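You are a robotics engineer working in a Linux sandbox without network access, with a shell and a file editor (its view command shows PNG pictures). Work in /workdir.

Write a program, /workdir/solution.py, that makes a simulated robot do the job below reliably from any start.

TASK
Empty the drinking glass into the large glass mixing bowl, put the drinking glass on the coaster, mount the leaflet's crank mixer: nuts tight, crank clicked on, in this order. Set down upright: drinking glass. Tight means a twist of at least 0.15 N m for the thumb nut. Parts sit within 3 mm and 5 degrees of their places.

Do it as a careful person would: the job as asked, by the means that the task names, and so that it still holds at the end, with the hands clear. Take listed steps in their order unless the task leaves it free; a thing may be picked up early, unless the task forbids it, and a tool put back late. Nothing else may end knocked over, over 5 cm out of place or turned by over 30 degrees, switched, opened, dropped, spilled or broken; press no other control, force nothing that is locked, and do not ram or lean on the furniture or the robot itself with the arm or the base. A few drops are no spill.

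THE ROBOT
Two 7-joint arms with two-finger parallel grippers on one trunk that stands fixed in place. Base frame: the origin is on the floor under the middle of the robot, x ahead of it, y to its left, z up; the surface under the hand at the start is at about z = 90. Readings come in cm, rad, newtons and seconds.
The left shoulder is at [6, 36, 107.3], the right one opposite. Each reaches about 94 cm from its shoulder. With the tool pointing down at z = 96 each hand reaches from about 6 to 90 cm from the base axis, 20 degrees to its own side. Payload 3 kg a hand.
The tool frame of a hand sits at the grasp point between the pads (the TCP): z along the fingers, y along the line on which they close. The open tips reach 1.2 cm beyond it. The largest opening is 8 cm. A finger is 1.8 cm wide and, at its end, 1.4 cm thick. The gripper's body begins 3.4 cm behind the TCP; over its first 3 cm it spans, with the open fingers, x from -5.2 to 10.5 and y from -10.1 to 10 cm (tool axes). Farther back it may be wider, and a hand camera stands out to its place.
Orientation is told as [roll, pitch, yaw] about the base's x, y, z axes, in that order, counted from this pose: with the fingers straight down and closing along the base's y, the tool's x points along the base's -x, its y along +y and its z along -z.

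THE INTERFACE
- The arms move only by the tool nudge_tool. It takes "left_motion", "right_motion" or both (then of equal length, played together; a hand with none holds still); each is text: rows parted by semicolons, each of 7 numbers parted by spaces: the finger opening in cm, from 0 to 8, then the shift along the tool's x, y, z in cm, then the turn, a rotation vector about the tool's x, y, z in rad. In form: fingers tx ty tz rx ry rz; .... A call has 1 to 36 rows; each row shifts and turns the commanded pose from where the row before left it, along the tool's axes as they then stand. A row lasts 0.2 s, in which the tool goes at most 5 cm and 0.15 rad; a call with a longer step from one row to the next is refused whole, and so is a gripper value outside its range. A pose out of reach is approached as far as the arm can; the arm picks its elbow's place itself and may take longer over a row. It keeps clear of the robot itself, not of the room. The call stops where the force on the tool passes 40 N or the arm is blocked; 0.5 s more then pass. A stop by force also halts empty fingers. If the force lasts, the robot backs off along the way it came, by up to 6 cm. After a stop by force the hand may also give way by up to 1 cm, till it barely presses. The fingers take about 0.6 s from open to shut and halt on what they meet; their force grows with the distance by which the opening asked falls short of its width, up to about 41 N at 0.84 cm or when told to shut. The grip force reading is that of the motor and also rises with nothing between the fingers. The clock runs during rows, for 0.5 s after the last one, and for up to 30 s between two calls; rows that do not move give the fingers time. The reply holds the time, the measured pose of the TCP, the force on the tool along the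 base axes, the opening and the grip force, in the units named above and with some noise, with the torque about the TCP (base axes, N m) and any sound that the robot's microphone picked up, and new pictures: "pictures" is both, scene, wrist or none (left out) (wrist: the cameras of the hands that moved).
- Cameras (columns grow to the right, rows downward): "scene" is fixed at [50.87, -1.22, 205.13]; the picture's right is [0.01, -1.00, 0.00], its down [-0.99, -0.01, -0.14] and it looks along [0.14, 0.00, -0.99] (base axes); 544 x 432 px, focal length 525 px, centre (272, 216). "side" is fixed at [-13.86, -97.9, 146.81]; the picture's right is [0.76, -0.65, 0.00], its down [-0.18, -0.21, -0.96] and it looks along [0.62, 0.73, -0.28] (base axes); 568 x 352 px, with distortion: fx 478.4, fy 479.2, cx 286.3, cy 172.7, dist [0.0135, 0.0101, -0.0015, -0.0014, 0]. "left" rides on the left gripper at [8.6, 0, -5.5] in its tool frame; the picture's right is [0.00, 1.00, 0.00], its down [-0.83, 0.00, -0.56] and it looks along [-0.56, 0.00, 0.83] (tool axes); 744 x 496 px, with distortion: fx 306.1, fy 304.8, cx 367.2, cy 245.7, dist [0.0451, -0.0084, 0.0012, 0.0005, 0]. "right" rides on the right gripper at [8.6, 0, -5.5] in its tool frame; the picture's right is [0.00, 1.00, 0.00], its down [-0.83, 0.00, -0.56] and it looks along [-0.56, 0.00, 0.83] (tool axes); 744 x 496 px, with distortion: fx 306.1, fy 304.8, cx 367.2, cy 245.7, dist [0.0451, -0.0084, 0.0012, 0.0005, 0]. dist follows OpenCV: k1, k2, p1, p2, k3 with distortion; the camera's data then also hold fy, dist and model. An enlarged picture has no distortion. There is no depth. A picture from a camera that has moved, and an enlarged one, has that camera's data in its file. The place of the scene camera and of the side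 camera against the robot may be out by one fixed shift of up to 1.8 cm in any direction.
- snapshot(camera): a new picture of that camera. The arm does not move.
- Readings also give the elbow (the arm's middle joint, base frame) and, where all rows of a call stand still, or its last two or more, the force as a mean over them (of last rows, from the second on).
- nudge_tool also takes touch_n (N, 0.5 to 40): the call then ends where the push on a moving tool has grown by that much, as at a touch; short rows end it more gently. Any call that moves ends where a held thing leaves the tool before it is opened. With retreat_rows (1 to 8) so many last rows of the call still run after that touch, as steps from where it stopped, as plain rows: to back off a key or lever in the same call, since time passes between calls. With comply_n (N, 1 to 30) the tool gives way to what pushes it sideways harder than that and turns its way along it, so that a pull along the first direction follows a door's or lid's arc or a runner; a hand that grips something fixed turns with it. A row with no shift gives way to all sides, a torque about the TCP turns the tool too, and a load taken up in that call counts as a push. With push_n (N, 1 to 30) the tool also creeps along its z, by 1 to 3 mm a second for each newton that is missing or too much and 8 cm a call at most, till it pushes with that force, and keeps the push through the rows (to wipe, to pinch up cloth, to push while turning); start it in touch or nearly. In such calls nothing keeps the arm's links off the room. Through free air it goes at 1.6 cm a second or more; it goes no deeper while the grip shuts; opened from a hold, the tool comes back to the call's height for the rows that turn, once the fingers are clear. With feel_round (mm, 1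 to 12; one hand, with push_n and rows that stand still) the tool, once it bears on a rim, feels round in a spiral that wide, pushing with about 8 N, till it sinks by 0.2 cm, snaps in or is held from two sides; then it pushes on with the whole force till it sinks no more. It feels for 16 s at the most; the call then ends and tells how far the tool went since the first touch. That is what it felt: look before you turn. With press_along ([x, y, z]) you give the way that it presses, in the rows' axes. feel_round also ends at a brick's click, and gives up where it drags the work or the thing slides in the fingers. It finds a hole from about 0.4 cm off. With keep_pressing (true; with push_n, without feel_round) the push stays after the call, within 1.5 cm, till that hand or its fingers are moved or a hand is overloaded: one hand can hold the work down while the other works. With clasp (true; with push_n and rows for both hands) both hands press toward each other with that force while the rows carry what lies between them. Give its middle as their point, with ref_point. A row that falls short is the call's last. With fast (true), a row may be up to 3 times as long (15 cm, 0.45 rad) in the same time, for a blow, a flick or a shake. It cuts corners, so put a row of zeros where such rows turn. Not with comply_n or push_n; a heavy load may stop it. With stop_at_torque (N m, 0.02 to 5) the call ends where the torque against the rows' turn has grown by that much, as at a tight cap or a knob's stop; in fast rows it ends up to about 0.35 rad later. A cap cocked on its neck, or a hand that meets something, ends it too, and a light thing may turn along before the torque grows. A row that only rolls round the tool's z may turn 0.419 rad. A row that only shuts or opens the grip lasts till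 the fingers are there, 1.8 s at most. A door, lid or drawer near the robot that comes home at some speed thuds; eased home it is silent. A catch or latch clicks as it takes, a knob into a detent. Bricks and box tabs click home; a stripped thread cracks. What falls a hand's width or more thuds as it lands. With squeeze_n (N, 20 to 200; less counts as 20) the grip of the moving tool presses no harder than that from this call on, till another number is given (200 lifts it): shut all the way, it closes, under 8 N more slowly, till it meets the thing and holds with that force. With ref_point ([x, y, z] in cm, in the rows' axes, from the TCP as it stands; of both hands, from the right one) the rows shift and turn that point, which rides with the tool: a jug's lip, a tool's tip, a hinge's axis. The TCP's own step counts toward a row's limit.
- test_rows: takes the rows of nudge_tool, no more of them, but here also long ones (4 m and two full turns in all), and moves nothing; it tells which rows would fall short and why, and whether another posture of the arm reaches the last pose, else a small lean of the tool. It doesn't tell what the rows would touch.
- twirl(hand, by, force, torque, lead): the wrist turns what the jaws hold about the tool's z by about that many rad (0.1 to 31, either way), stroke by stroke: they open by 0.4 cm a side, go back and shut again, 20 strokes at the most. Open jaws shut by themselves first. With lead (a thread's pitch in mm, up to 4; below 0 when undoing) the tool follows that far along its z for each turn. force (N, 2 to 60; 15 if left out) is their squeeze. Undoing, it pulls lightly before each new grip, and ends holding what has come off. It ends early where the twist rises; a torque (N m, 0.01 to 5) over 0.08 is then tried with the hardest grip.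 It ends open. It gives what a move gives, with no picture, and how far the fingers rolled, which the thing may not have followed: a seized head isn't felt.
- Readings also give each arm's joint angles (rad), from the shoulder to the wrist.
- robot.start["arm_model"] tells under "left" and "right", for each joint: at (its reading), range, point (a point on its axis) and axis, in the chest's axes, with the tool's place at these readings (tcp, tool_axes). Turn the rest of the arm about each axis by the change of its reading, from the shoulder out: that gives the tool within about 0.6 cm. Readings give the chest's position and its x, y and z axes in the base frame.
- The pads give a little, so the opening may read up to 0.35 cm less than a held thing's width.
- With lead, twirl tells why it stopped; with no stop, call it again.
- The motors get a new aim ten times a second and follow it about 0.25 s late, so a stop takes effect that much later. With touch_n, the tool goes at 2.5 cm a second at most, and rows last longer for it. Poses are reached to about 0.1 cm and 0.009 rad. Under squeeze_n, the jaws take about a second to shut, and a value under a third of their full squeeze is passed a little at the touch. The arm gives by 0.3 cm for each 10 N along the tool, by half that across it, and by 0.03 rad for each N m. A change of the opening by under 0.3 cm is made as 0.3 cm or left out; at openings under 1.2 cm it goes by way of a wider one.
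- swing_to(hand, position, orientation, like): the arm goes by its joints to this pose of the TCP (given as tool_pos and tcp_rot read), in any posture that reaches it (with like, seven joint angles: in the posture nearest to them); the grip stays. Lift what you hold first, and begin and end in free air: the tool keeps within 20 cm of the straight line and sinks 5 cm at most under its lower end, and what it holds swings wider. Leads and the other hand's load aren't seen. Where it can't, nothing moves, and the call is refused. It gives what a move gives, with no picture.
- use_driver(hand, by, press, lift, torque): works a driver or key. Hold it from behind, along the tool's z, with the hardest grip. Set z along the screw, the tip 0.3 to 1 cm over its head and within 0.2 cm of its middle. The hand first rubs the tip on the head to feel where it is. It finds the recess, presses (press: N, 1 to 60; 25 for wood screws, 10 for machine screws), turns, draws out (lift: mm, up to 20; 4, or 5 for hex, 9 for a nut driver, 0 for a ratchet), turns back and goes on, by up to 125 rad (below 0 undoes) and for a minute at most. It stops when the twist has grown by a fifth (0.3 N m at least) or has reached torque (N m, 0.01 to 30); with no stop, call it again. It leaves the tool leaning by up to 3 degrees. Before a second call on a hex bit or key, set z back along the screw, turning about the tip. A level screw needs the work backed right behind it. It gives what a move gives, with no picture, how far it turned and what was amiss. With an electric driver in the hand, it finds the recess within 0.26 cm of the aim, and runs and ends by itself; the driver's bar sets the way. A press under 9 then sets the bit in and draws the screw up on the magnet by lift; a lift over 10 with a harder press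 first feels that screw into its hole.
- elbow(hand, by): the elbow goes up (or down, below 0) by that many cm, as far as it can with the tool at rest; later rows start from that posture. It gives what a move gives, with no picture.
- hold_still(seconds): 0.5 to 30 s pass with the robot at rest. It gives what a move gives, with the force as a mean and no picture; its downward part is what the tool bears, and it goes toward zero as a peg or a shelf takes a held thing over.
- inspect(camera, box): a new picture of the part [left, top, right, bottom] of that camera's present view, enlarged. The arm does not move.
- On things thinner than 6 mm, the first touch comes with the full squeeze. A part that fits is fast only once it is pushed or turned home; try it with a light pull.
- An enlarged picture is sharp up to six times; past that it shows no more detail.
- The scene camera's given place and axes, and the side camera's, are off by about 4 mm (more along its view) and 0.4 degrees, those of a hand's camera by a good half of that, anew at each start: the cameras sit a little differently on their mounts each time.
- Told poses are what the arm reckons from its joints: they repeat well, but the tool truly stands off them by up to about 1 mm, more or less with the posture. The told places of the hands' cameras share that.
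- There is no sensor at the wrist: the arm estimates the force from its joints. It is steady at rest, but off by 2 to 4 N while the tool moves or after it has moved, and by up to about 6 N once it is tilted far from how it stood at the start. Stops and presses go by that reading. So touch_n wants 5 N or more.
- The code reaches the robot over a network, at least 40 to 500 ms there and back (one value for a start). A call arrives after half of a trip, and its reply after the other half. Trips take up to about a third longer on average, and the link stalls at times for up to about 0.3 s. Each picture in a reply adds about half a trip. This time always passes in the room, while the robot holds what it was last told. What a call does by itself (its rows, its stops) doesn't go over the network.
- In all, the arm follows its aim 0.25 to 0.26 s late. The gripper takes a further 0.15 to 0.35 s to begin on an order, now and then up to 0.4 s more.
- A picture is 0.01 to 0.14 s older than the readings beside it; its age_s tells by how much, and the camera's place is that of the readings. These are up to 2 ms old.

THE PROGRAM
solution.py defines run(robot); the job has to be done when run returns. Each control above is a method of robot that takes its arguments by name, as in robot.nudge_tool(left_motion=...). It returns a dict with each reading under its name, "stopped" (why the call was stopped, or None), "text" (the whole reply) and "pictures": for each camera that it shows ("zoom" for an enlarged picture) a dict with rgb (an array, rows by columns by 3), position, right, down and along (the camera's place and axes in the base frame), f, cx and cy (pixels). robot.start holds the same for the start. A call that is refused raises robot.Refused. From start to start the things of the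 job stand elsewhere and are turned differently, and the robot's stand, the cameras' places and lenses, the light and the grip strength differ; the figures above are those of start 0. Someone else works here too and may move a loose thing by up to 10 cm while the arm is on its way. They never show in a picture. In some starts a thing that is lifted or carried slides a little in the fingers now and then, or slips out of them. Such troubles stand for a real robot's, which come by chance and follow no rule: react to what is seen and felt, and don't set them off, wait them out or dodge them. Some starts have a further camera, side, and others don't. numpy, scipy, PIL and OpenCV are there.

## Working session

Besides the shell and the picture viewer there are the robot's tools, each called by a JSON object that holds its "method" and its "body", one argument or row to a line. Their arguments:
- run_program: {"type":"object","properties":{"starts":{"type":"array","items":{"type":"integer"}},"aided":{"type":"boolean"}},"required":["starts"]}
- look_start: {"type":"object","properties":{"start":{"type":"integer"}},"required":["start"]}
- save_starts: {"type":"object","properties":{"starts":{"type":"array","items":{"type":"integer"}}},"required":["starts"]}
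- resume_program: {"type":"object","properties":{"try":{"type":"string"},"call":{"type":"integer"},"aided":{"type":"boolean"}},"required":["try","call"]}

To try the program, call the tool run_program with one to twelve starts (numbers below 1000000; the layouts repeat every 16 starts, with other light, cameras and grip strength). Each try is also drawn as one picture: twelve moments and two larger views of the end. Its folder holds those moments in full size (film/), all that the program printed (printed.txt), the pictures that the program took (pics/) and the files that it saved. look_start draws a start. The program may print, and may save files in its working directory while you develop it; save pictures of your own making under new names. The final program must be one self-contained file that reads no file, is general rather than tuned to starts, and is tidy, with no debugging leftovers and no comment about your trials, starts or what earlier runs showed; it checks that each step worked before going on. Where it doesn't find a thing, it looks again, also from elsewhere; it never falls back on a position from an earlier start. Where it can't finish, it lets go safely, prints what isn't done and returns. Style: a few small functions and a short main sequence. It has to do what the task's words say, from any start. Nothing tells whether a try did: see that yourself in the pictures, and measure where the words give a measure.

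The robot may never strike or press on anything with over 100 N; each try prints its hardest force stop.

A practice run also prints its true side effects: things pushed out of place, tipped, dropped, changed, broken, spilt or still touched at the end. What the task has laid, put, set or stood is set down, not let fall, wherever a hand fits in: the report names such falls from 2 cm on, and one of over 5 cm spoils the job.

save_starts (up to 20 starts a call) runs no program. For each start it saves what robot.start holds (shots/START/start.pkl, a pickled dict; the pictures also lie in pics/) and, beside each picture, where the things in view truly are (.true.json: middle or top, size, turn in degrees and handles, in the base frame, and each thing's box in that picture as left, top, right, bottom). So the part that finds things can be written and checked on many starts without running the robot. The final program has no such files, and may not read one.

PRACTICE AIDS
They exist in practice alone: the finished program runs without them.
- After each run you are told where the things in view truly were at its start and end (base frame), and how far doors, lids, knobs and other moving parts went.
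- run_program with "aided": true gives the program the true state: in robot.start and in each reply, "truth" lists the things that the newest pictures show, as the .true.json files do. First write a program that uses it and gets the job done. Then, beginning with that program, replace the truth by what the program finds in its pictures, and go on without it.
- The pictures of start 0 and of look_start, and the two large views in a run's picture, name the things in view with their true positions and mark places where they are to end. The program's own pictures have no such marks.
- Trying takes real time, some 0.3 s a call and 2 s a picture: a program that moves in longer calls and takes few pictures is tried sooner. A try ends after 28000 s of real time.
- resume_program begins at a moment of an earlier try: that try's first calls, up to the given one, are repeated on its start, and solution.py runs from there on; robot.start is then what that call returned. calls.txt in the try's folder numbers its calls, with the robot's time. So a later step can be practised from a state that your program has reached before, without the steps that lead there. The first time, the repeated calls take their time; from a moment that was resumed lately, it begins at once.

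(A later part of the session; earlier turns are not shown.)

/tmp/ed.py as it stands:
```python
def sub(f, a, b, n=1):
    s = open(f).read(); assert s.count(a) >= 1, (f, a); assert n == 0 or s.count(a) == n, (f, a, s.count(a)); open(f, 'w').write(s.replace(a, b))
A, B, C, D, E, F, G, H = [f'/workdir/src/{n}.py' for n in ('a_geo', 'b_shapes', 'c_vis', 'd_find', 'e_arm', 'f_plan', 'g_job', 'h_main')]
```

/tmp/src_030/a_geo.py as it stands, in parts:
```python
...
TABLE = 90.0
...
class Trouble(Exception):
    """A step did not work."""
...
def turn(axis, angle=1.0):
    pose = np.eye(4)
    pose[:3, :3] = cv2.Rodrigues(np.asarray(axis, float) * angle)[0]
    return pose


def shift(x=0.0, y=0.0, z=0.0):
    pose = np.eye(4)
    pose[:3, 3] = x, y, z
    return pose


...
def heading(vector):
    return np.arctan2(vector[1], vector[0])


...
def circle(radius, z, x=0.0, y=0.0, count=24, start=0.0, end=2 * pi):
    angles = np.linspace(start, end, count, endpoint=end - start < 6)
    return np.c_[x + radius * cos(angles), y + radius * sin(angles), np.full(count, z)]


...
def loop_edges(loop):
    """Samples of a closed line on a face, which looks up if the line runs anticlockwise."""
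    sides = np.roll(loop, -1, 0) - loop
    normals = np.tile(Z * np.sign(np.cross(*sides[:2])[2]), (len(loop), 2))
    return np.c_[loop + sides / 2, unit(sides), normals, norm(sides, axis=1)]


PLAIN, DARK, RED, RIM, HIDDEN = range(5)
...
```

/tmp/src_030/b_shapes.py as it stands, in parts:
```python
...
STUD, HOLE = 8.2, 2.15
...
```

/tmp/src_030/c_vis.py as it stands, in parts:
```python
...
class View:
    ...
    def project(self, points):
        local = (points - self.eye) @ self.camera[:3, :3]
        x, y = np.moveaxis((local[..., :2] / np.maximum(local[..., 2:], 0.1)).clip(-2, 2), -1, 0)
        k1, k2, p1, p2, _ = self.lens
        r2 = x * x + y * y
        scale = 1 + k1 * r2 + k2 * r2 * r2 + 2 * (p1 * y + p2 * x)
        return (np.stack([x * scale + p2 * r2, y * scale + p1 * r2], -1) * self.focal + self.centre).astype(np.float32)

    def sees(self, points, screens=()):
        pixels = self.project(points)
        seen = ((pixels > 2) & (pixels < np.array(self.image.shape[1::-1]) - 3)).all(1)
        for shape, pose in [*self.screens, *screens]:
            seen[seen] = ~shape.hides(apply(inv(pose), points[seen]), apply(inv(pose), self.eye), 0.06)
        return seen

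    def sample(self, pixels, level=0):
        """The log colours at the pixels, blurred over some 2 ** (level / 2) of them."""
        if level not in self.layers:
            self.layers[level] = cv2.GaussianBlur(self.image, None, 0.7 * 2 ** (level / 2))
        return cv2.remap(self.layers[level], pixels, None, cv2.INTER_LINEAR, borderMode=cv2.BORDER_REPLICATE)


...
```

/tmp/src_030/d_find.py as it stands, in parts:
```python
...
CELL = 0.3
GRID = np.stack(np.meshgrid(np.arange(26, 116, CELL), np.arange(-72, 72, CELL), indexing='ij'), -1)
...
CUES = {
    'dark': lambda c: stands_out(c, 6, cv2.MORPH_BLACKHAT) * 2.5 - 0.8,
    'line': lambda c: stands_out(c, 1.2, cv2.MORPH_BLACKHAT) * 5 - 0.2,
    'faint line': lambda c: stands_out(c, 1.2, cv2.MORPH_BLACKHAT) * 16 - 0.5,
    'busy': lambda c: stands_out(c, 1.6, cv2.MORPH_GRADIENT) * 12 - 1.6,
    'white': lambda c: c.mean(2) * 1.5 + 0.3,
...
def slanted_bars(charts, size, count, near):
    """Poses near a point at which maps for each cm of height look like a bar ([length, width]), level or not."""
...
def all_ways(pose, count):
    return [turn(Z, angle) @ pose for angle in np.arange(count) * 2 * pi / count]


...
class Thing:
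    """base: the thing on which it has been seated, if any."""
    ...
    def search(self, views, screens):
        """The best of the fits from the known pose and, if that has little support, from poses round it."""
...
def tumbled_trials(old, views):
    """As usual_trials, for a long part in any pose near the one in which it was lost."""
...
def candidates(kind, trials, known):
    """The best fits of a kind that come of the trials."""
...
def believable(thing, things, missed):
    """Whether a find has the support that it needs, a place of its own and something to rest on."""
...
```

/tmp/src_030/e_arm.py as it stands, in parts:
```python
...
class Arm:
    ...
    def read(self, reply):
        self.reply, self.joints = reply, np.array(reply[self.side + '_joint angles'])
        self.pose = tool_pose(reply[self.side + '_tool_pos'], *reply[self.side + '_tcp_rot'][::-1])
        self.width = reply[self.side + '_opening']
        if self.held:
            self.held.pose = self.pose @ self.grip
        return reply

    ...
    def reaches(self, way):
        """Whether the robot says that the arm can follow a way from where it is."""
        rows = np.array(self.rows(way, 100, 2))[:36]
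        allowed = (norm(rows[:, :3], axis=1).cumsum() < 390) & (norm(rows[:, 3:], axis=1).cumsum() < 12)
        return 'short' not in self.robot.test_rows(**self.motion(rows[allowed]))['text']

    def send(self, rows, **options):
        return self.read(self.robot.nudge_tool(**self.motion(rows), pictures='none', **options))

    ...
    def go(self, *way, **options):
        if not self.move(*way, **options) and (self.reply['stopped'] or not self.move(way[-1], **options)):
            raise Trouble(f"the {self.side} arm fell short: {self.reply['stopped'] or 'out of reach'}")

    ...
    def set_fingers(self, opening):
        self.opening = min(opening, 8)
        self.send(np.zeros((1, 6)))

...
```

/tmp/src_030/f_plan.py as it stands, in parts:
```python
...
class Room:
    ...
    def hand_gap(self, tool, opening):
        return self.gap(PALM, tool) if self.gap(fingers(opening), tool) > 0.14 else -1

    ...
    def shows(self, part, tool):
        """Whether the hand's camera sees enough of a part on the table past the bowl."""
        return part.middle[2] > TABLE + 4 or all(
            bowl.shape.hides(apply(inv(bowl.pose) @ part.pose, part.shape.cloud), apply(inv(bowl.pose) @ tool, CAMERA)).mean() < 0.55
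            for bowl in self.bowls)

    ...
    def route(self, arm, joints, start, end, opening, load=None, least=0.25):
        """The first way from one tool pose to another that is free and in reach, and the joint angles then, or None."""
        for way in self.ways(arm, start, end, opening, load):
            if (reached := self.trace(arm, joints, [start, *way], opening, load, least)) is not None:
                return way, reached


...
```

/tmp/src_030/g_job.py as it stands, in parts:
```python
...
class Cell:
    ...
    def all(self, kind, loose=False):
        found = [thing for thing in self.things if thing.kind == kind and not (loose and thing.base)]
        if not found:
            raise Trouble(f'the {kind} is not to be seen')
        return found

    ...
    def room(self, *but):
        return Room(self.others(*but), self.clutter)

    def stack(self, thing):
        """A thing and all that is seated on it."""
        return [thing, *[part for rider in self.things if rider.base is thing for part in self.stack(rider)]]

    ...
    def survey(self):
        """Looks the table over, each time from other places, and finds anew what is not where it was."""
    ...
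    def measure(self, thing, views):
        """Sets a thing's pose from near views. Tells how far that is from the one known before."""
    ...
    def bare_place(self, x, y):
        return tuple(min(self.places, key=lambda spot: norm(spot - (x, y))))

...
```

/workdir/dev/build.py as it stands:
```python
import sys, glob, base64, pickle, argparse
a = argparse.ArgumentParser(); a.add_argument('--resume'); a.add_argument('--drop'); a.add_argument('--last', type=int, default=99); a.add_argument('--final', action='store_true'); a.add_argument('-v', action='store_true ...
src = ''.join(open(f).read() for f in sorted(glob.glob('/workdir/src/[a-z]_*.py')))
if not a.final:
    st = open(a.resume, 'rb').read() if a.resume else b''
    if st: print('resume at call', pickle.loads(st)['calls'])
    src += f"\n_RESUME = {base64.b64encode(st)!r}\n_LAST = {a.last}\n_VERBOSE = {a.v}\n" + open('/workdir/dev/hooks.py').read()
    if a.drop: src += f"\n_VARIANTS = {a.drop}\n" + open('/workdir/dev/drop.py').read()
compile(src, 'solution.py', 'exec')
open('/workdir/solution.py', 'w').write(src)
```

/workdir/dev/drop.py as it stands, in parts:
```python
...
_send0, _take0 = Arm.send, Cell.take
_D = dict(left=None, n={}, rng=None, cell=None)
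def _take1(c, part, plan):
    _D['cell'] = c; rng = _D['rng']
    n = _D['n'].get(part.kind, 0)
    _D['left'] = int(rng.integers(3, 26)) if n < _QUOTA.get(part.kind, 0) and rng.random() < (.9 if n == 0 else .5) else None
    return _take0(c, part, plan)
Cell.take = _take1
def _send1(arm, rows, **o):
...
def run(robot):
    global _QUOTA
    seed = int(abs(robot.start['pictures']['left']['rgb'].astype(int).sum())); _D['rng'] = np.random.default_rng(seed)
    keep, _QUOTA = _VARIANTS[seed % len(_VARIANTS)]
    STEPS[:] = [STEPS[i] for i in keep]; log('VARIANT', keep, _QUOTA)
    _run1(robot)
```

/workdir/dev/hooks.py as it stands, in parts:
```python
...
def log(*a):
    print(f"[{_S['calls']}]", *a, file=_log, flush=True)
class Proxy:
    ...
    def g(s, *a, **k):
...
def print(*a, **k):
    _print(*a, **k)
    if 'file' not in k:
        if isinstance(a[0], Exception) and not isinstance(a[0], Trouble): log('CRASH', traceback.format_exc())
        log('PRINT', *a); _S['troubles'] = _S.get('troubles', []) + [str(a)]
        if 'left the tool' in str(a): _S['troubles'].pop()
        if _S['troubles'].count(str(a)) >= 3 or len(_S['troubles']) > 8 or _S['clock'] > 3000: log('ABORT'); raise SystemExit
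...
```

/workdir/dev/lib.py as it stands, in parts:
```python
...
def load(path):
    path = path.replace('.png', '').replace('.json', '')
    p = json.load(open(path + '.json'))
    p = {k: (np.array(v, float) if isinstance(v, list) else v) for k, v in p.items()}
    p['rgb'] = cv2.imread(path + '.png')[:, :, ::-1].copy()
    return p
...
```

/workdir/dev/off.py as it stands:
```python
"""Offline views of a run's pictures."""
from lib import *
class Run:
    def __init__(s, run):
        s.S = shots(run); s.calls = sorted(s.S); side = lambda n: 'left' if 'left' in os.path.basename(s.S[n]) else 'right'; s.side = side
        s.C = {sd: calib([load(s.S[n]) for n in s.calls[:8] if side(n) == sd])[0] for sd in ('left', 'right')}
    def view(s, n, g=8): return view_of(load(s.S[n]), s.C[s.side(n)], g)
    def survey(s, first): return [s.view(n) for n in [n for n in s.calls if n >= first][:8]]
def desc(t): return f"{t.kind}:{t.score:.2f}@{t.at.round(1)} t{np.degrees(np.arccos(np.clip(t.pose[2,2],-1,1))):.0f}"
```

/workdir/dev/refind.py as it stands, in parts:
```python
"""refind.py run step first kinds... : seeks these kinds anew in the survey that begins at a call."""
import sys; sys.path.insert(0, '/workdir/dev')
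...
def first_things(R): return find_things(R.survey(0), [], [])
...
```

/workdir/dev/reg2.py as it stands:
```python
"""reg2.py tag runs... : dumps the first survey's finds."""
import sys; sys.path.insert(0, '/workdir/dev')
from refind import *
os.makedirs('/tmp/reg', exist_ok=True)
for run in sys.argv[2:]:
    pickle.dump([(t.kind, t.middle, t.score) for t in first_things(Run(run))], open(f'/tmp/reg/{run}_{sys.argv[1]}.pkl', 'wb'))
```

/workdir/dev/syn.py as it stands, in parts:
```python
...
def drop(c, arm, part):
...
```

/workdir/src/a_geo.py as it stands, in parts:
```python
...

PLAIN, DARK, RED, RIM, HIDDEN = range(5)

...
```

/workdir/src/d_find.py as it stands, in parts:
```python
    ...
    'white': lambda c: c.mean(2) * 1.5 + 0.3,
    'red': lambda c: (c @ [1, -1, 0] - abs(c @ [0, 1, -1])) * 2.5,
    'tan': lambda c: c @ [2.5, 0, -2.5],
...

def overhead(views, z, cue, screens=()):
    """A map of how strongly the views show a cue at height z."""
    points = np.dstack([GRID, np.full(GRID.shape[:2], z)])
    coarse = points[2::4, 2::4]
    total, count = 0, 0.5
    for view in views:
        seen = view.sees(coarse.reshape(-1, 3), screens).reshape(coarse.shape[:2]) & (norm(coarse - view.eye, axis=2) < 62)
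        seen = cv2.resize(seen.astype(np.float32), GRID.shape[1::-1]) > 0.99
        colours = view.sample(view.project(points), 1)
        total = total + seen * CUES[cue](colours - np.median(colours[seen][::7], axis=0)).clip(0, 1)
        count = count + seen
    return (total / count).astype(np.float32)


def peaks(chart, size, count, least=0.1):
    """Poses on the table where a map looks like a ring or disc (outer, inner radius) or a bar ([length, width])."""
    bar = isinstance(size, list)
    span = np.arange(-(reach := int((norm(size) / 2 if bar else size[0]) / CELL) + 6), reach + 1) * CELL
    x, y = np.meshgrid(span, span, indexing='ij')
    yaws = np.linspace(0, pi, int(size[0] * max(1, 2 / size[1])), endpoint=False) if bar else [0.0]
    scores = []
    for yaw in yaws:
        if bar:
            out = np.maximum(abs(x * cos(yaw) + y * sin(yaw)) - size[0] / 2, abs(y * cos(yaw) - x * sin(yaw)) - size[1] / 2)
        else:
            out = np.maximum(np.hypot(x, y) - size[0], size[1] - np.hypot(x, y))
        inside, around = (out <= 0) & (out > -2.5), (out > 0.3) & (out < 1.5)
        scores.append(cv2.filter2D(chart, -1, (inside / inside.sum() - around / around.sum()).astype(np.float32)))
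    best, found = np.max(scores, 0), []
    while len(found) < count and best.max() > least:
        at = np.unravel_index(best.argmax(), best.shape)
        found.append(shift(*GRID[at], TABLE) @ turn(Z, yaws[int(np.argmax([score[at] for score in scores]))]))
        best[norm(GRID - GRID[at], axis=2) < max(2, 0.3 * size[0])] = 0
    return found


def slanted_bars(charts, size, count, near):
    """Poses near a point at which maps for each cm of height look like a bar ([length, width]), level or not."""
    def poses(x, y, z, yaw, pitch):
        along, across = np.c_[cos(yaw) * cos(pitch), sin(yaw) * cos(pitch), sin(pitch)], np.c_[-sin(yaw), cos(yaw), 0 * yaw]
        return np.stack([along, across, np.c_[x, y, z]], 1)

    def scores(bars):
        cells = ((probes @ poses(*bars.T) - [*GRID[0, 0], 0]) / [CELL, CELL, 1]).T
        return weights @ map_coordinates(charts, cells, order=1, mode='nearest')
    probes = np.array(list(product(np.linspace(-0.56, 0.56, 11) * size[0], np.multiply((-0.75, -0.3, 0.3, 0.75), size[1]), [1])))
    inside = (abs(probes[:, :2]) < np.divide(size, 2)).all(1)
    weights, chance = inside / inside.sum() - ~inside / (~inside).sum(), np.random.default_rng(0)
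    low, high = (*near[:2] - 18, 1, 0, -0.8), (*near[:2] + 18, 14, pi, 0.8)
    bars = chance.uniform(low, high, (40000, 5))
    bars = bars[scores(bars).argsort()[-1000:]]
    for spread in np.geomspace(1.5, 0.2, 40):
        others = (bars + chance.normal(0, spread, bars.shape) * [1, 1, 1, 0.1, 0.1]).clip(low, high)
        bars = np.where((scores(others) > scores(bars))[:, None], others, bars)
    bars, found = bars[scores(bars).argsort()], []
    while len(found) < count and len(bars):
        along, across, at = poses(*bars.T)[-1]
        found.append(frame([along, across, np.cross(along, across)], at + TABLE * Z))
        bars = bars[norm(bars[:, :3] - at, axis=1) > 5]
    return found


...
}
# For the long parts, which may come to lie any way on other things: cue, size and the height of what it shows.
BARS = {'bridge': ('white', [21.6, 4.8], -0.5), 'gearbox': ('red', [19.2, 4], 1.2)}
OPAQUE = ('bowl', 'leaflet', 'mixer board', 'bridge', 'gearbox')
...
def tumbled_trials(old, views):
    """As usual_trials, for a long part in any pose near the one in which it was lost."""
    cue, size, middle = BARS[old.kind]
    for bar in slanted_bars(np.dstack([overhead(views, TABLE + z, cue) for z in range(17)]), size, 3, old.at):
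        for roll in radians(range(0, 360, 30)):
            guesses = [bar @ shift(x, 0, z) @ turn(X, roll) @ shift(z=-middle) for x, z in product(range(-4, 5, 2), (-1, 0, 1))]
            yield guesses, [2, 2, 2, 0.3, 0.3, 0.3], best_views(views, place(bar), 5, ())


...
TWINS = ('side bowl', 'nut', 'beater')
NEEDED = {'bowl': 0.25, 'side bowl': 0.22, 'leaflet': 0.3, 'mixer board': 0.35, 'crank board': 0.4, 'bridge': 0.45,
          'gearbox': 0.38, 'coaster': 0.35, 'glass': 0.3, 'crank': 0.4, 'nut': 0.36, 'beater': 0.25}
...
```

```bash
cd /workdir; python - <<'E'
import glob,re,os,collections
n=0; C=collections.Counter(); T=collections.Counter()
for d in sorted(glob.glob('runs/0[12]*')):
    if d[5:8]<'016' or d[5:8]>='028' or not os.path.exists(d+'/log.txt'): continue
    L=open(d+'/log.txt').read().split('\n'); kind=None; last=''
    for i,l in enumerate(L):
        m=re.search(r'  held (\w+) .* at (\[[^\]]*\])',l)
        if m: kind=m.group(1); last=m.group(2)
        m=re.search(r'approach (\w+) ',l)
        if m: kind=m.group(1)
        if 'closed' in l: T[kind]+=1
        if 'nudge_tool' in l and 'left the tool' in l:
            C[kind]+=1; print(d[5:],kind,re.search(r'\} (\[[^\]]*\])',l).group(1),'last',last)
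print(C,T)
E
for d in runs/028*; do echo $d $(grep -c "left the tool" $d/printed.txt); done | tr '\n' ' '; ls /tmp/reg | wc -l
```

```text
016_start2 beater [44.01, 34.11, 128.01] last [ 81.1   19.61 102.03]
021_start18 beater [85.08, 24.55, 96.32] last [70.46 -3.   97.47]
021_start18 gearbox [58.69, 13.2, 100.87] last [70.23 -7.26 97.49]
021_start25 beater [82.08, 33.96, 99.94] last [ 64.97   5.09 101.62]
021_start26 bridge [64.0, 36.44, 105.38] last [ 80.12 -28.38  95.94]
022_start16 beater [69.36, 13.46, 100.88] last [75.29 -7.26 97.58]
022_start19 beater [61.07, -1.76, 110.24] last [74.7   7.06 97.48]
022_start19 gearbox [66.0, 26.09, 108.29] last [74.8   2.97 97.55]
022_start26 beater [40.21, 4.69, 108.44] last [43.07 -0.05 91.38]
022_start26 beater [41.95, 13.33, 111.92] last [ 38.95  16.19 107.77]
024_start24 crank [42.06, 7.91, 98.5] last [39.    7.89 92.2 ]
024_start27 crank [45.48, 14.05, 100.29] last [42.68 15.03 91.16]
027_start38 gearbox [60.51, 8.94, 108.24] last [ 56.3   15.41 108.54]
Counter({'beater': 7, 'gearbox': 3, 'crank': 2, 'bridge': 1}) Counter({'gearbox': 124, 'beater': 93, 'crank': 59, 'glass': 54, 'nut': 54, 'bridge': 32})
runs/028_start41 1 runs/028_start43 0 runs/028_start45 1 runs/028_start46 0 runs/028_start47 0 runs/028_start48 1 runs/028_start49 0 runs/028_start50 2 runs/028_start51 3 runs/028_start52 0 20
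```

```bash
cd /workdir; tail -3 /tmp/r1.txt /tmp/r2.txt | cut -c1-200; pgrep -f reg2.py; ls /tmp/src_028 | tr '\n' ' '
```

```text
a_geo.py b_shapes.py c_vis.py d_find.py e_arm.py f_plan.py g_job.py h_main.py tail: option used in invalid context -- 3
```

```bash
cd /workdir; cat /tmp/r1.txt /tmp/r2.txt | tail -8 | cut -c1-200
```

```text
Traceback (most recent call last):
  File "/workdir/dev/reg2.py", line 6, in <module>
    pickle.dump([(t.kind, t.middle, t.score) for t in first_things(Run(run))], open(f'/tmp/reg/{run}_{sys.argv[1]}.pkl', 'wb'))
                                                      ~~~~~~~~~~~~^^^^^^^^^^
  File "/workdir/dev/refind.py", line 9, in first_things
    def first_things(R): return find_things(R.survey(0), [], [])
                                ~~~~~~~~~~~^^^^^^^^^^^^^^^^^^^^^
TypeError: find_things() takes 2 positional arguments but 3 were given
```

```bash
cd /workdir; ls -la --time-style=full-iso runs/030_start*/log.txt /tmp/reg/028_start41_new.pkl /tmp/reg/022_start21_new.pkl | cut -c30-; for d in runs/030*; do tail -1 $d/log.txt; done
```

```text
1 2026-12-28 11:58:42.955933739 +0000 /tmp/reg/022_start21_new.pkl
1 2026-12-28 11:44:13.207329156 +0000 /tmp/reg/028_start41_new.pkl
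9 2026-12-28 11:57:43.364271538 +0000 runs/030_start66/log.txt
3 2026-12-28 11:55:07.018874899 +0000 runs/030_start67/log.txt
1 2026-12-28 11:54:35.102656156 +0000 runs/030_start68/log.txt
2 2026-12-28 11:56:13.478738489 +0000 runs/030_start69/log.txt
1 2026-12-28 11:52:32.426661665 +0000 runs/030_start70/log.txt
4 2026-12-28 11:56:36.471654640 +0000 runs/030_start71/log.txt
[486] end clock 669.2 real 780
[151] end clock 326.4 real 644
[304] end clock 475.6 real 610
[346] end clock 580.9 real 684
[199] end clock 384.2 real 488
[302] end clock 536.1 real 737
```

```bash
cd /workdir; sed -i 's/first_things(Run(run))/(first_things(Run(run)) if sys.argv[1] != "old" else find_things(Run(run).survey(0), []))/' dev/reg2.py
RUNS="028_start41 028_start43 028_start45 028_start46 028_start47 028_start48 028_start49 028_start50 028_start51 028_start52 027_start39 026_start28 026_start29 026_start30 024_start24 024_start27 024_start31 022_start19 022_start20 022_start21"
(OMP_NUM_THREADS=1 SRCDIR=/tmp/src_028 nice python dev/reg2.py old $RUNS > /tmp/r2.txt 2>&1 ) > /dev/null 2>&1 &
for s in 66 68 69 70 71; do echo == $s; grep "INJECT\|PRINT\|VARIANT\|ASIDE\|SETDOWN\|lower .* table" runs/030_start$s/log.txt | cut -c1-120; done
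```

```text
== 66
[0] VARIANT [2, 6, 7, 9, 12, 13] {'nut': 3, 'crank': 2, 'gearbox': 1}
[71] INJECT gearbox at [58.78 13.26 97.89]
[72] PRINT the left arm fell short: the held thing left the tool
[141] INJECT nut at [ 53.77 -32.94  97.66]
[142] PRINT the right arm fell short: the held thing left the tool
[231] INJECT nut at [ 57.07 -25.63 109.88]
[232] PRINT the right arm fell short: the held thing left the tool
[280] INJECT nut at [ 56.66 -26.91 109.88]
[281] PRINT the right arm fell short: the held thing left the tool
[364] INJECT crank at [ 58.04 -25.66  97.77]
[365] PRINT the right arm fell short: the held thing left the tool
[414] lower crank on table [ 53.96 -12.35  91.79] lean 9 yaw 11
[443] lower crank on table [46.32 -0.6  93.92] lean 67 yaw -93
== 68
[0] VARIANT [2, 6, 7, 9, 12, 13] {'nut': 3, 'crank': 2, 'gearbox': 1}
[131] INJECT nut at [53.67 -4.82 97.52]
[132] PRINT the left arm fell short: the held thing left the tool
[208] INJECT crank at [55.05 -0.36 97.79]
[209] PRINT the right arm fell short: the held thing left the tool
[257] lower crank on table [46.28 20.5  93.73] lean 66 yaw 89
== 69
[0] VARIANT [2, 6, 7, 9, 12, 13] {'nut': 3, 'crank': 2, 'gearbox': 1}
[178] INJECT crank at [ 54.35 -20.95 110.02]
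[179] PRINT the right arm fell short: the held thing left the tool
[231] PRINT the bowl had to be slid away from the crank
[276] lower crank on table [ 39.12 -18.09  93.92] lean 68 yaw 153
== 70
[0] VARIANT [2, 3, 4, 5, 6] {'bridge': 1, 'beater': 3, 'gearbox': 1}
[107] INJECT beater at [ 48.86 -12.14 107.97]
[108] PRINT the left arm fell short: the held thing left the tool
== 71
[0] VARIANT [2, 3, 4, 5, 6] {'bridge': 1, 'beater': 3, 'gearbox': 1}
[48] INJECT bridge at [ 63.63  -3.93 103.77]
[49] PRINT the left arm fell short: the held thing left the tool
[132] PRINT the bowl had to be slid away from the beater
[182] INJECT beater at [ 36.88 -18.09 107.84]
[183] PRINT the left arm fell short: the held thing left the tool
```

```bash
cd /workdir; cat > /tmp/h5.py <<'E'
import sys; sys.path.insert(0, '/workdir/dev')
from refind import *
CASES = (('029_start60', (61.7, 23, 107), (52, 86, 119)), ('029_start61', (47.5, 14, 105), (52, 86, 119)), ('029_start62', (64, 13, 107), (52, 86, 119)), ('028_start41', (65, 5, 105), (144,181,216)), ('030_start67',(71,27,105),(52,86,119)))
TRUE = {'029_start60': (60.4, 22.6, 93.9, -27), '029_start61': (46.8, 17.6, 98.5, 90), '029_start62': (63.5, 8.9, 98.9, -70), '028_start41': (65.2,5,101.3,90), '030_start67': (69.6,29.5,98.5,-15)}
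def slopes_of(c, s, k):
    gx, gy = np.gradient(cv2.GaussianBlur(c.mean(2), None, s)); g = gx + 1j * gy
    return g * g / (abs(g) ** 2 + k ** 2)
def overhead2(views, z, s, k):
    points = np.dstack([GRID, np.full(GRID.shape[:2], z)]); coarse = points[2::4, 2::4]
    total, count = 0, 0.5
    for view in views:
        seen = view.sees(coarse.reshape(-1, 3)).reshape(coarse.shape[:2]) & (norm(coarse - view.eye, axis=2) < 62)
        seen = cv2.resize(seen.astype(np.float32), GRID.shape[1::-1]) > 0.99
        total = total + seen * slopes_of(view.sample(view.project(points), 1), s, k); count = count + seen
    return total / count
def bars2(charts, edges, count, near):
    def poses(x, y, z, yaw, pitch):
        along, across = np.c_[cos(yaw) * cos(pitch), sin(yaw) * cos(pitch), sin(pitch)], np.c_[-sin(yaw), cos(yaw), 0 * yaw]
        return np.stack([along, across, np.c_[x, y, z]], 1)
    def scores(bars):
        cells = ((probes @ poses(*bars.T) - [*GRID[0, 0], 0]) / [CELL, CELL, 1]).T
        return (weights @ map_coordinates(charts, cells, order=1, mode='nearest') * np.exp(-2j * bars[:, 3])).real
    probes = edges[:, :3] * [1, 1, 0] + Z; weights = -(edges[:, 3] - 1j * edges[:, 4]) ** 2 / len(edges); chance = np.random.default_rng(0)
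    low, high = (*near[:2] - 18, 1, 0, -0.8), (*near[:2] + 18, 14, pi, 0.8)
    bars = chance.uniform(low, high, (N, 5))
    bars = bars[scores(bars).argsort()[-1000:]]
    for spread in np.geomspace(1.5, 0.2, 60):
        others = (bars + chance.normal(0, spread, bars.shape) * [1, 1, 1, 0.1, 0.1]).clip(low, high)
        bars = np.where((scores(others) > scores(bars))[:, None], others, bars)
    bars, found = bars[scores(bars).argsort()], []
    while len(found) < count and len(bars):
        found.append((bars[-1], scores(bars[-1:])[0])); bars = bars[norm(bars[:, :3] - bars[-1, :3], axis=1) > 4]
    return found
N = 80000
xs = np.linspace(-9.5, 9.5, 11)
E = np.vstack([np.c_[xs, 0 * xs + y, 0 * xs, 1 + 0 * xs, 0 * xs] for y in (2.4, -2.4)] + [loop_edges(circle(1.6, 0, x, count=10))[:, :5] for x in (HOLE, -HOLE)])
if __name__ == '__main__':
  s, k = map(float, sys.argv[1:3])
  for run, at, firsts in CASES:
    R = Run(run); T = np.array(TRUE[run])
    for first in firsts:
        V = R.survey(first); t0 = time.time()
        F = bars2(np.dstack([overhead2(V, TABLE + z, s, k) for z in range(17)]), E, 4, np.array(at))
        print(run, '%.0fs' % (time.time() - t0), ' '.join('%.2f(%.1f)' % (sc, norm(b[:3] + [0, 0, 90.5] - T[:3])) for b, sc in F), flush=True)
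E
OMP_NUM_THREADS=1 python /tmp/h5.py 1.5 0.008
```

```text
029_start60 8s 0.68(1.2) 0.52(4.3) 0.52(4.6) 0.37(19.0)
029_start60 6s 0.68(1.3) 0.51(4.5) 0.51(4.3) 0.34(16.3)
029_start60 7s 0.70(1.4) 0.52(4.4) 0.50(4.6) 0.36(15.1)
029_start61 6s 0.65(0.5) 0.46(4.5) 0.43(4.4) 0.35(5.5)
029_start61 9s 0.70(0.4) 0.49(3.7) 0.44(4.6) 0.32(5.4)
029_start61 7s 0.66(0.5) 0.43(7.1) 0.43(4.2) 0.42(4.0)
029_start62 9s 0.64(21.7) 0.56(0.3) 0.51(19.4) 0.42(4.1)
029_start62 9s 0.68(0.1) 0.56(21.6) 0.46(19.5) 0.46(4.0)
029_start62 8s 0.70(0.4) 0.57(21.6) 0.51(19.4) 0.47(4.6)
028_start41 7s 0.81(0.3) 0.52(4.3) 0.51(4.4) 0.48(25.8)
028_start41 9s 0.83(0.3) 0.55(4.0) 0.54(4.6) 0.46(21.2)
028_start41 6s 0.83(0.2) 0.54(4.3) 0.52(4.0) 0.44(21.1)
030_start67 9s 0.40(15.6) 0.39(6.5) 0.38(0.5) 0.37(13.8)
030_start67 9s 0.43(0.7) 0.42(16.5) 0.42(16.9) 0.41(15.7)
030_start67 8s 0.46(0.9) 0.40(15.8) 0.40(16.7) 0.39(11.2)
```

```bash
cd /workdir; python - <<'E'
s=open('/tmp/h5.py').read()
s=s.replace("""    gx, gy = np.gradient(cv2.GaussianBlur(c.mean(2), None, s)); g = gx + 1j * gy
    return g * g / (abs(g) ** 2 + k ** 2)""","""    gx, gy = np.gradient(cv2.GaussianBlur(c, None, s) @ MIX, axis=(0, 1)); g = (gx + 1j * gy) ** 2
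    return g.sum(2) / (abs(g).sum(2) + k ** 2)""").replace("N = 80000","N = 80000; MIX = np.array([[1/3,1/3,1/3],[-1,2,-1]],np.float32).T * [1, float(sys.argv[3])]").replace("in CASES:","in CASES[2::2]:")
open('/tmp/h5.py','w').write(s)
E
for a in "1.5 0.003 0" "1.5 0.004 1" "1.0 0.006 0.5"; do echo $a;  OMP_NUM_THREADS=1 python /tmp/h5.py $a; done
```

```text
1.5 0.003 0
029_start62 10s 0.65(21.7) 0.51(19.4) 0.50(0.3) 0.43(18.8)
029_start62 10s 0.70(0.2) 0.60(21.4) 0.46(4.1) 0.44(18.6)
029_start62 9s 0.72(0.3) 0.62(21.8) 0.52(19.3) 0.46(4.4)
030_start67 7s 0.44(0.9) 0.43(15.6) 0.42(16.1) 0.40(7.0)
030_start67 7s 0.46(1.1) 0.46(16.4) 0.45(16.4) 0.45(15.8)
030_start67 8s 0.47(0.6) 0.45(16.5) 0.43(15.8) 0.43(16.1)
1.5 0.004 1
029_start62 8s 0.60(0.7) 0.56(21.7) 0.52(19.0) 0.44(18.0)
029_start62 8s 0.70(0.3) 0.53(21.6) 0.49(4.1) 0.48(19.4)
029_start62 6s 0.75(0.3) 0.54(20.0) 0.52(3.9) 0.44(4.4)
030_start67 8s 0.48(6.2) 0.47(6.5) 0.45(0.6) 0.43(15.6)
030_start67 10s 0.46(16.8) 0.45(15.8) 0.45(16.4) 0.44(7.0)
030_start67 7s 0.47(0.9) 0.46(6.9) 0.45(16.8) 0.45(15.8)
1.0 0.006 0.5
029_start62 9s 0.65(0.3) 0.56(21.7) 0.48(18.9) 0.44(4.0)
029_start62 9s 0.69(0.2) 0.51(21.4) 0.48(4.2) 0.45(18.9)
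029_start62 9s 0.77(0.2) 0.52(20.2) 0.51(4.3) 0.44(4.7)
030_start67 9s 0.45(0.8) 0.44(6.8) 0.42(6.0) 0.42(16.3)
030_start67 9s 0.46(16.3) 0.44(0.5) 0.43(16.5) 0.42(14.1)
030_start67 11s 0.48(1.1) 0.42(16.2) 0.42(17.0) 0.42(6.8)
```

```bash
cd /workdir; python - <<'E'
exec(open('/tmp/ed.py').read())
sub(D,"""    'red': lambda c: (c @ [1, -1, 0] - abs(c @ [0, 1, -1])) * 2.5,""","""    'red': lambda c: (c @ [1, -1, 0] - abs(c @ [0, 1, -1])).clip(0) * 2.5,""")
sub(D,'''def overhead(views, z, cue, screens=()):
    """A map of how strongly the views show a cue at height z."""
''','''def edge_ways(chart):
    """The edges in a map, faint or strong, as complex numbers whose angle is twice their direction."""
    along_x, along_y = np.gradient(cv2.GaussianBlur(chart, None, 1.5))
    ways = (along_y - 1j * along_x) ** 2
    return ways / (abs(ways) + 0.006 ** 2)


def overhead(views, z, cue, screens=(), measure=lambda chart: chart.clip(0, 1)):
    """A map of how strongly the views show a cue at height z."""
''')
sub(D,"""seen * CUES[cue](colours - np.median(colours[seen][::7], axis=0)).clip(0, 1)""","""seen * measure(CUES[cue](colours - np.median(colours[seen][::7], axis=0)))""")
sub(D,"""    return (total / count).astype(np.float32)""","""    return total / count""")
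sub(D,"""cv2.filter2D(chart, -1, (inside / inside.sum() - around / around.sum()).astype(np.float32))""","""cv2.filter2D(chart, -1, inside / inside.sum() - around / around.sum())""")
sub(D,'''def slanted_bars(charts, size, count, near):
    """Poses near a point at which maps for each cm of height look like a bar ([length, width]), level or not."""''','''def slanted_bars(charts, edges, count, near):
    """Poses near a point, level or not, at which maps of edge_ways for each cm of height bear out the edges of a bar."""''')
sub(D,"""        return weights @ map_coordinates(charts, cells, order=1, mode='nearest')
    probes = np.array(list(product(np.linspace(-0.56, 0.56, 11) * size[0], np.multiply((-0.75, -0.3, 0.3, 0.75), size[1]), [1])))
    inside = (abs(probes[:, :2]) < np.divide(size, 2)).all(1)
    weights, chance = inside / inside.sum() - ~inside / (~inside).sum(), np.random.default_rng(0)
""","""        return (ways @ map_coordinates(charts, cells, order=1, mode='nearest') * np.exp(-2j * bars[:, 3])).real
    probes, ways, chance = edges[:, :3] * [1, 1, 0] + Z, (edges[:, 3:5] @ [1, -1j]) ** 2, np.random.default_rng(0)
""")
sub(D,"(40000, 5)","(80000, 5)")
sub(D,"np.geomspace(1.5, 0.2, 40)","np.geomspace(1.5, 0.2, 60)")
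sub(D,"""cue, size and the height of what it shows.
BARS = {'bridge': ('white', [21.6, 4.8], -0.5), 'gearbox': ('red', [19.2, 4], 1.2)}""","""the cue, the edges that it shows and their height.
BARS = {'bridge': ('white', np.vstack([bar_edges(10.8, 2.4), *[loop_edges(circle(1.6, 0, x, count=16)) for x in (HOLE, -HOLE)]]), -0.5),
        'gearbox': ('red', bar_edges(9.6, 2), 0.8)}""")
sub(D,"""    cue, size, middle = BARS[old.kind]
    for bar in slanted_bars(np.dstack([overhead(views, TABLE + z, cue) for z in range(17)]), size, 3, old.at):
        for roll in radians(range(0, 360, 30)):
            guesses = [bar @ shift(x, 0, z) @ turn(X, roll) @ shift(z=-middle) for x, z in product(range(-4, 5, 2), (-1, 0, 1))]
""","""    cue, edges, middle = BARS[old.kind]
    for bar in slanted_bars(np.dstack([overhead(views, TABLE + z, cue, (), edge_ways) for z in range(17)]), edges, 4, old.at):
        for roll in radians(range(0, 360, 30)):
            guesses = [bar @ shift(0, y, z) @ turn(X, roll) @ shift(z=-middle) for y, z in product((-1, 0, 1), repeat=2)]
""")
sub(A,'''PLAIN, DARK''','''def bar_edges(x, y):
    """Samples of the outline of a bar that reaches so far along x and y."""
    side = np.linspace((-x, -y, 0), (x, -y, 0), 12)
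    return loop_edges(np.roll(np.r_[side, -side], 1, 0))


PLAIN, DARK''')
E
cat > /tmp/h1.py <<'E'
import sys; sys.path.insert(0, '/workdir/dev')
from refind import *
CASES = (('029_start60', (61.7, 23, 107), (52, 86, 119)), ('030_start67',(71,27,105),(52,86,119)), ('029_start61', (47.5, 14, 105), (52, 86, 119)), ('029_start62', (64, 13, 107), (52, 86, 119)), ('028_start41', (65, 5, 105), (144,)))
for run, at, firsts in CASES[int(sys.argv[1])::2]:
    R = Run(run); f = f'/tmp/first_{run}.pkl'
    if not os.path.exists(f): pickle.dump([(t.kind, t.pose, t.score) for t in first_things(R)], open(f, 'wb'))
    th = [Thing(*t) for t in pickle.load(open(f, 'rb'))]
    known = [t for t in th if t.kind != 'bridge']
    for first in firsts:
        V = R.survey(first); t0 = time.time()
        C = sorted(candidates('bridge', tumbled_trials(Thing('bridge', shift(*at)), V), known), key=lambda t: -t.score)
        print(run, '%.0fs' % (time.time() - t0), [desc(t) + ' y%.0f' % np.degrees(heading(t.pose[:3, 0])) + ' ok' * int(believable(t, known, [])) for t in C[:3]], flush=True)
E
export OMP_NUM_THREADS=1; python /tmp/h1.py 0 > /tmp/o0.txt 2>&1 & python /tmp/h1.py 1; wait; cat /tmp/o0.txt
```

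```text
030_start67 56s ['bridge:0.36@[69.8 29.3 98.4] t29 y165', 'bridge:0.36@[69.8 29.3 98.4] t29 y165', 'bridge:0.36@[69.8 29.3 98.4] t29 y165']
030_start67 45s ['bridge:0.40@[69.6 29.4 98.7] t29 y165', 'bridge:0.40@[69.6 29.4 98.7] t29 y165', 'bridge:0.40@[69.6 29.4 98.6] t29 y165']
030_start67 59s ['bridge:0.41@[69.7 29.3 98.6] t27 y165', 'bridge:0.41@[69.7 29.3 98.5] t28 y165', 'bridge:0.41@[69.7 29.3 98.5] t29 y165']
029_start62 57s ['bridge:0.60@[63.5  9.2 98.5] t24 y110 ok', 'bridge:0.60@[63.5  9.2 98.5] t24 y110 ok', 'bridge:0.57@[63.6  9.2 98.3] t23 y110 ok']
029_start62 45s ['bridge:0.65@[63.5  9.1 98.4] t24 y110 ok', 'bridge:0.65@[63.5  9.1 98.5] t24 y110 ok', 'bridge:0.65@[63.5  9.1 98.5] t24 y110 ok']
029_start62 42s ['bridge:0.63@[63.5  9.  98.4] t22 y109 ok', 'bridge:0.63@[63.5  9.  98.4] t22 y109 ok', 'bridge:0.63@[63.5  9.  98.4] t22 y109 ok']
029_start60 46s ['bridge:0.53@[60.6 22.5 94.1] t159 y153 ok', 'bridge:0.53@[60.6 22.5 94.1] t159 y153 ok', 'bridge:0.53@[60.6 22.5 94.1] t159 y153 ok']
029_start60 45s ['bridge:0.50@[60.5 22.5 94.1] t159 y153 ok', 'bridge:0.50@[60.5 22.5 94.1] t159 y153 ok', 'bridge:0.50@[60.5 22.5 94.1] t159 y153 ok']
029_start60 45s ['bridge:0.56@[60.6 22.5 94.1] t159 y153 ok', 'bridge:0.56@[60.6 22.5 94.1] t159 y153 ok', 'bridge:0.56@[60.6 22.5 94.1] t159 y153 ok']
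029_start61 56s ['bridge:0.57@[46.8 17.4 98.1] t27 y89 ok', 'bridge:0.57@[46.8 17.4 98.1] t27 y89 ok', 'bridge:0.57@[46.8 17.4 98.1] t27 y89 ok']
029_start61 61s ['bridge:0.60@[46.8 17.4 98.2] t27 y89 ok', 'bridge:0.60@[46.8 17.4 98.2] t27 y89 ok', 'bridge:0.60@[46.8 17.4 98.2] t27 y89 ok']
029_start61 47s ['bridge:0.58@[46.8 17.5 98.4] t26 y90 ok', 'bridge:0.58@[46.8 17.5 98.4] t26 y90 ok', 'bridge:0.58@[46.8 17.5 98.4] t26 y90 ok']
028_start41 60s ['bridge:0.61@[ 65.2   5.  101.3] t2 y90 ok', 'bridge:0.61@[ 65.2   5.  101.3] t2 y90 ok', 'bridge:0.61@[ 65.2   5.  101.3] t2 y90 ok']
```

```bash
cd /workdir; python - <<'E'
exec(open('/tmp/ed.py').read())
sub(D,"'bridge': 0.45","'bridge': 0.34")
s=open('/workdir/dev/drop.py').read()
s=s.replace("""    return _take0(c, part, plan)
""","""    arm = _take0(c, part, plan)
    t = _D['n'].get('t' + part.kind, 0)
    if t < _QUOTA.get('t' + part.kind, 0) and part.pose[2, 2] > .9:
        left, _D['left'] = _D['left'], None; room = c.room(); spot = c.bare_place(46, 12 * arm.sign)
        goals = [shift(*spot, TABLE + rng.uniform(5, 7)) @ spin @ turn(X, angle * side) @ inv(arm.grip) for angle in (2.0, 1.8, 1.6, 1.45, 1.3) for side in (1, -1) for spin in all_ways(shift(), 12) for spin in [spin]]
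        if part.kind == 'nut': goals = [g @ arm.grip @ turn(Z, a) @ inv(arm.grip) for g in goals for a in (heading(arm.grip[0]), -heading(arm.grip[0]))]
        for g in goals:
            if g[2, 2] < 0.15 and room.hand_gap(g, 8) > .5 and (r := room.route(arm, arm.joints, arm.pose, g, round(arm.width, 1), arm.load)) and arm.reaches(r[0]):
                arm.go(*r[0]); _D['n']['t' + part.kind] = t + 1; log('TUMBLE', part.kind, 'at', part.middle, 'tilt', np.degrees(np.arccos(part.pose[2, 2])))
                arm.set_fingers(8); arm.send(np.zeros((4, 6))); lost = part.pose; arm.go(shift(z=6) @ arm.pose @ shift(z=-5)); arm.grip = inv(arm.pose) @ lost; arm.set_fingers(0)
                raise Trouble('the held thing left the tool')
        log('NO TUMBLE', part.kind); _D['left'] = left
    return arm
""")
open('/workdir/dev/drop.py','w').write(s)
E
python - <<'E'
import pickle,glob,numpy as np
for f in sorted(glob.glob('/tmp/reg/*_old.pkl')):
    o=pickle.load(open(f,'rb')); n=pickle.load(open(f.replace('old','new'),'rb'))
    d=lambda a,B:min([np.linalg.norm(a[1]-b[1]) for b in B if b[0]==a[0]],default=99)
    print(f[9:-8],len(o),len(n),'old only',[(a[0],a[1].round(0).tolist(),round(float(a[2]),2)) for a in o if d(a,n)>.7],'new only',[(a[0],a[1].round(0).tolist(),round(float(a[2]),2)) for a in n if d(a,o)>.7])
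E
```

```text
024_start24 15 15 old only [] new only []
026_start28 15 15 old only [] new only []
026_start29 15 15 old only [] new only []
026_start30 15 15 old only [] new only []
027_start39 15 15 old only [] new only []
028_start41 15 15 old only [] new only []
028_start43 15 15 old only [] new only []
028_start45 15 15 old only [] new only []
028_start46 15 15 old only [] new only []
028_start47 15 15 old only [] new only []
028_start48 14 14 old only [] new only []
028_start49 15 15 old only [] new only []
028_start50 15 15 old only [] new only []
028_start51 15 15 old only [] new only []
028_start52 15 15 old only [] new only []
```

```bash
cd /workdir; pkill -f reg2.py; sed -i "s/log('VARIANT', keep, _QUOTA)/log('VARIANT', keep, _QUOTA, __import__('os').getcwd())/" dev/drop.py; python dev/build.py --drop "[([2,6,7,9], dict(tnut=2, tgearbox=1)), ([2,6,7,9], dict(tbridge=1, tnut=2)), ([2,3,4,5,6], dict(bridge=1, beater=2, gearbox=1))]"
```

```text
(no output)
```

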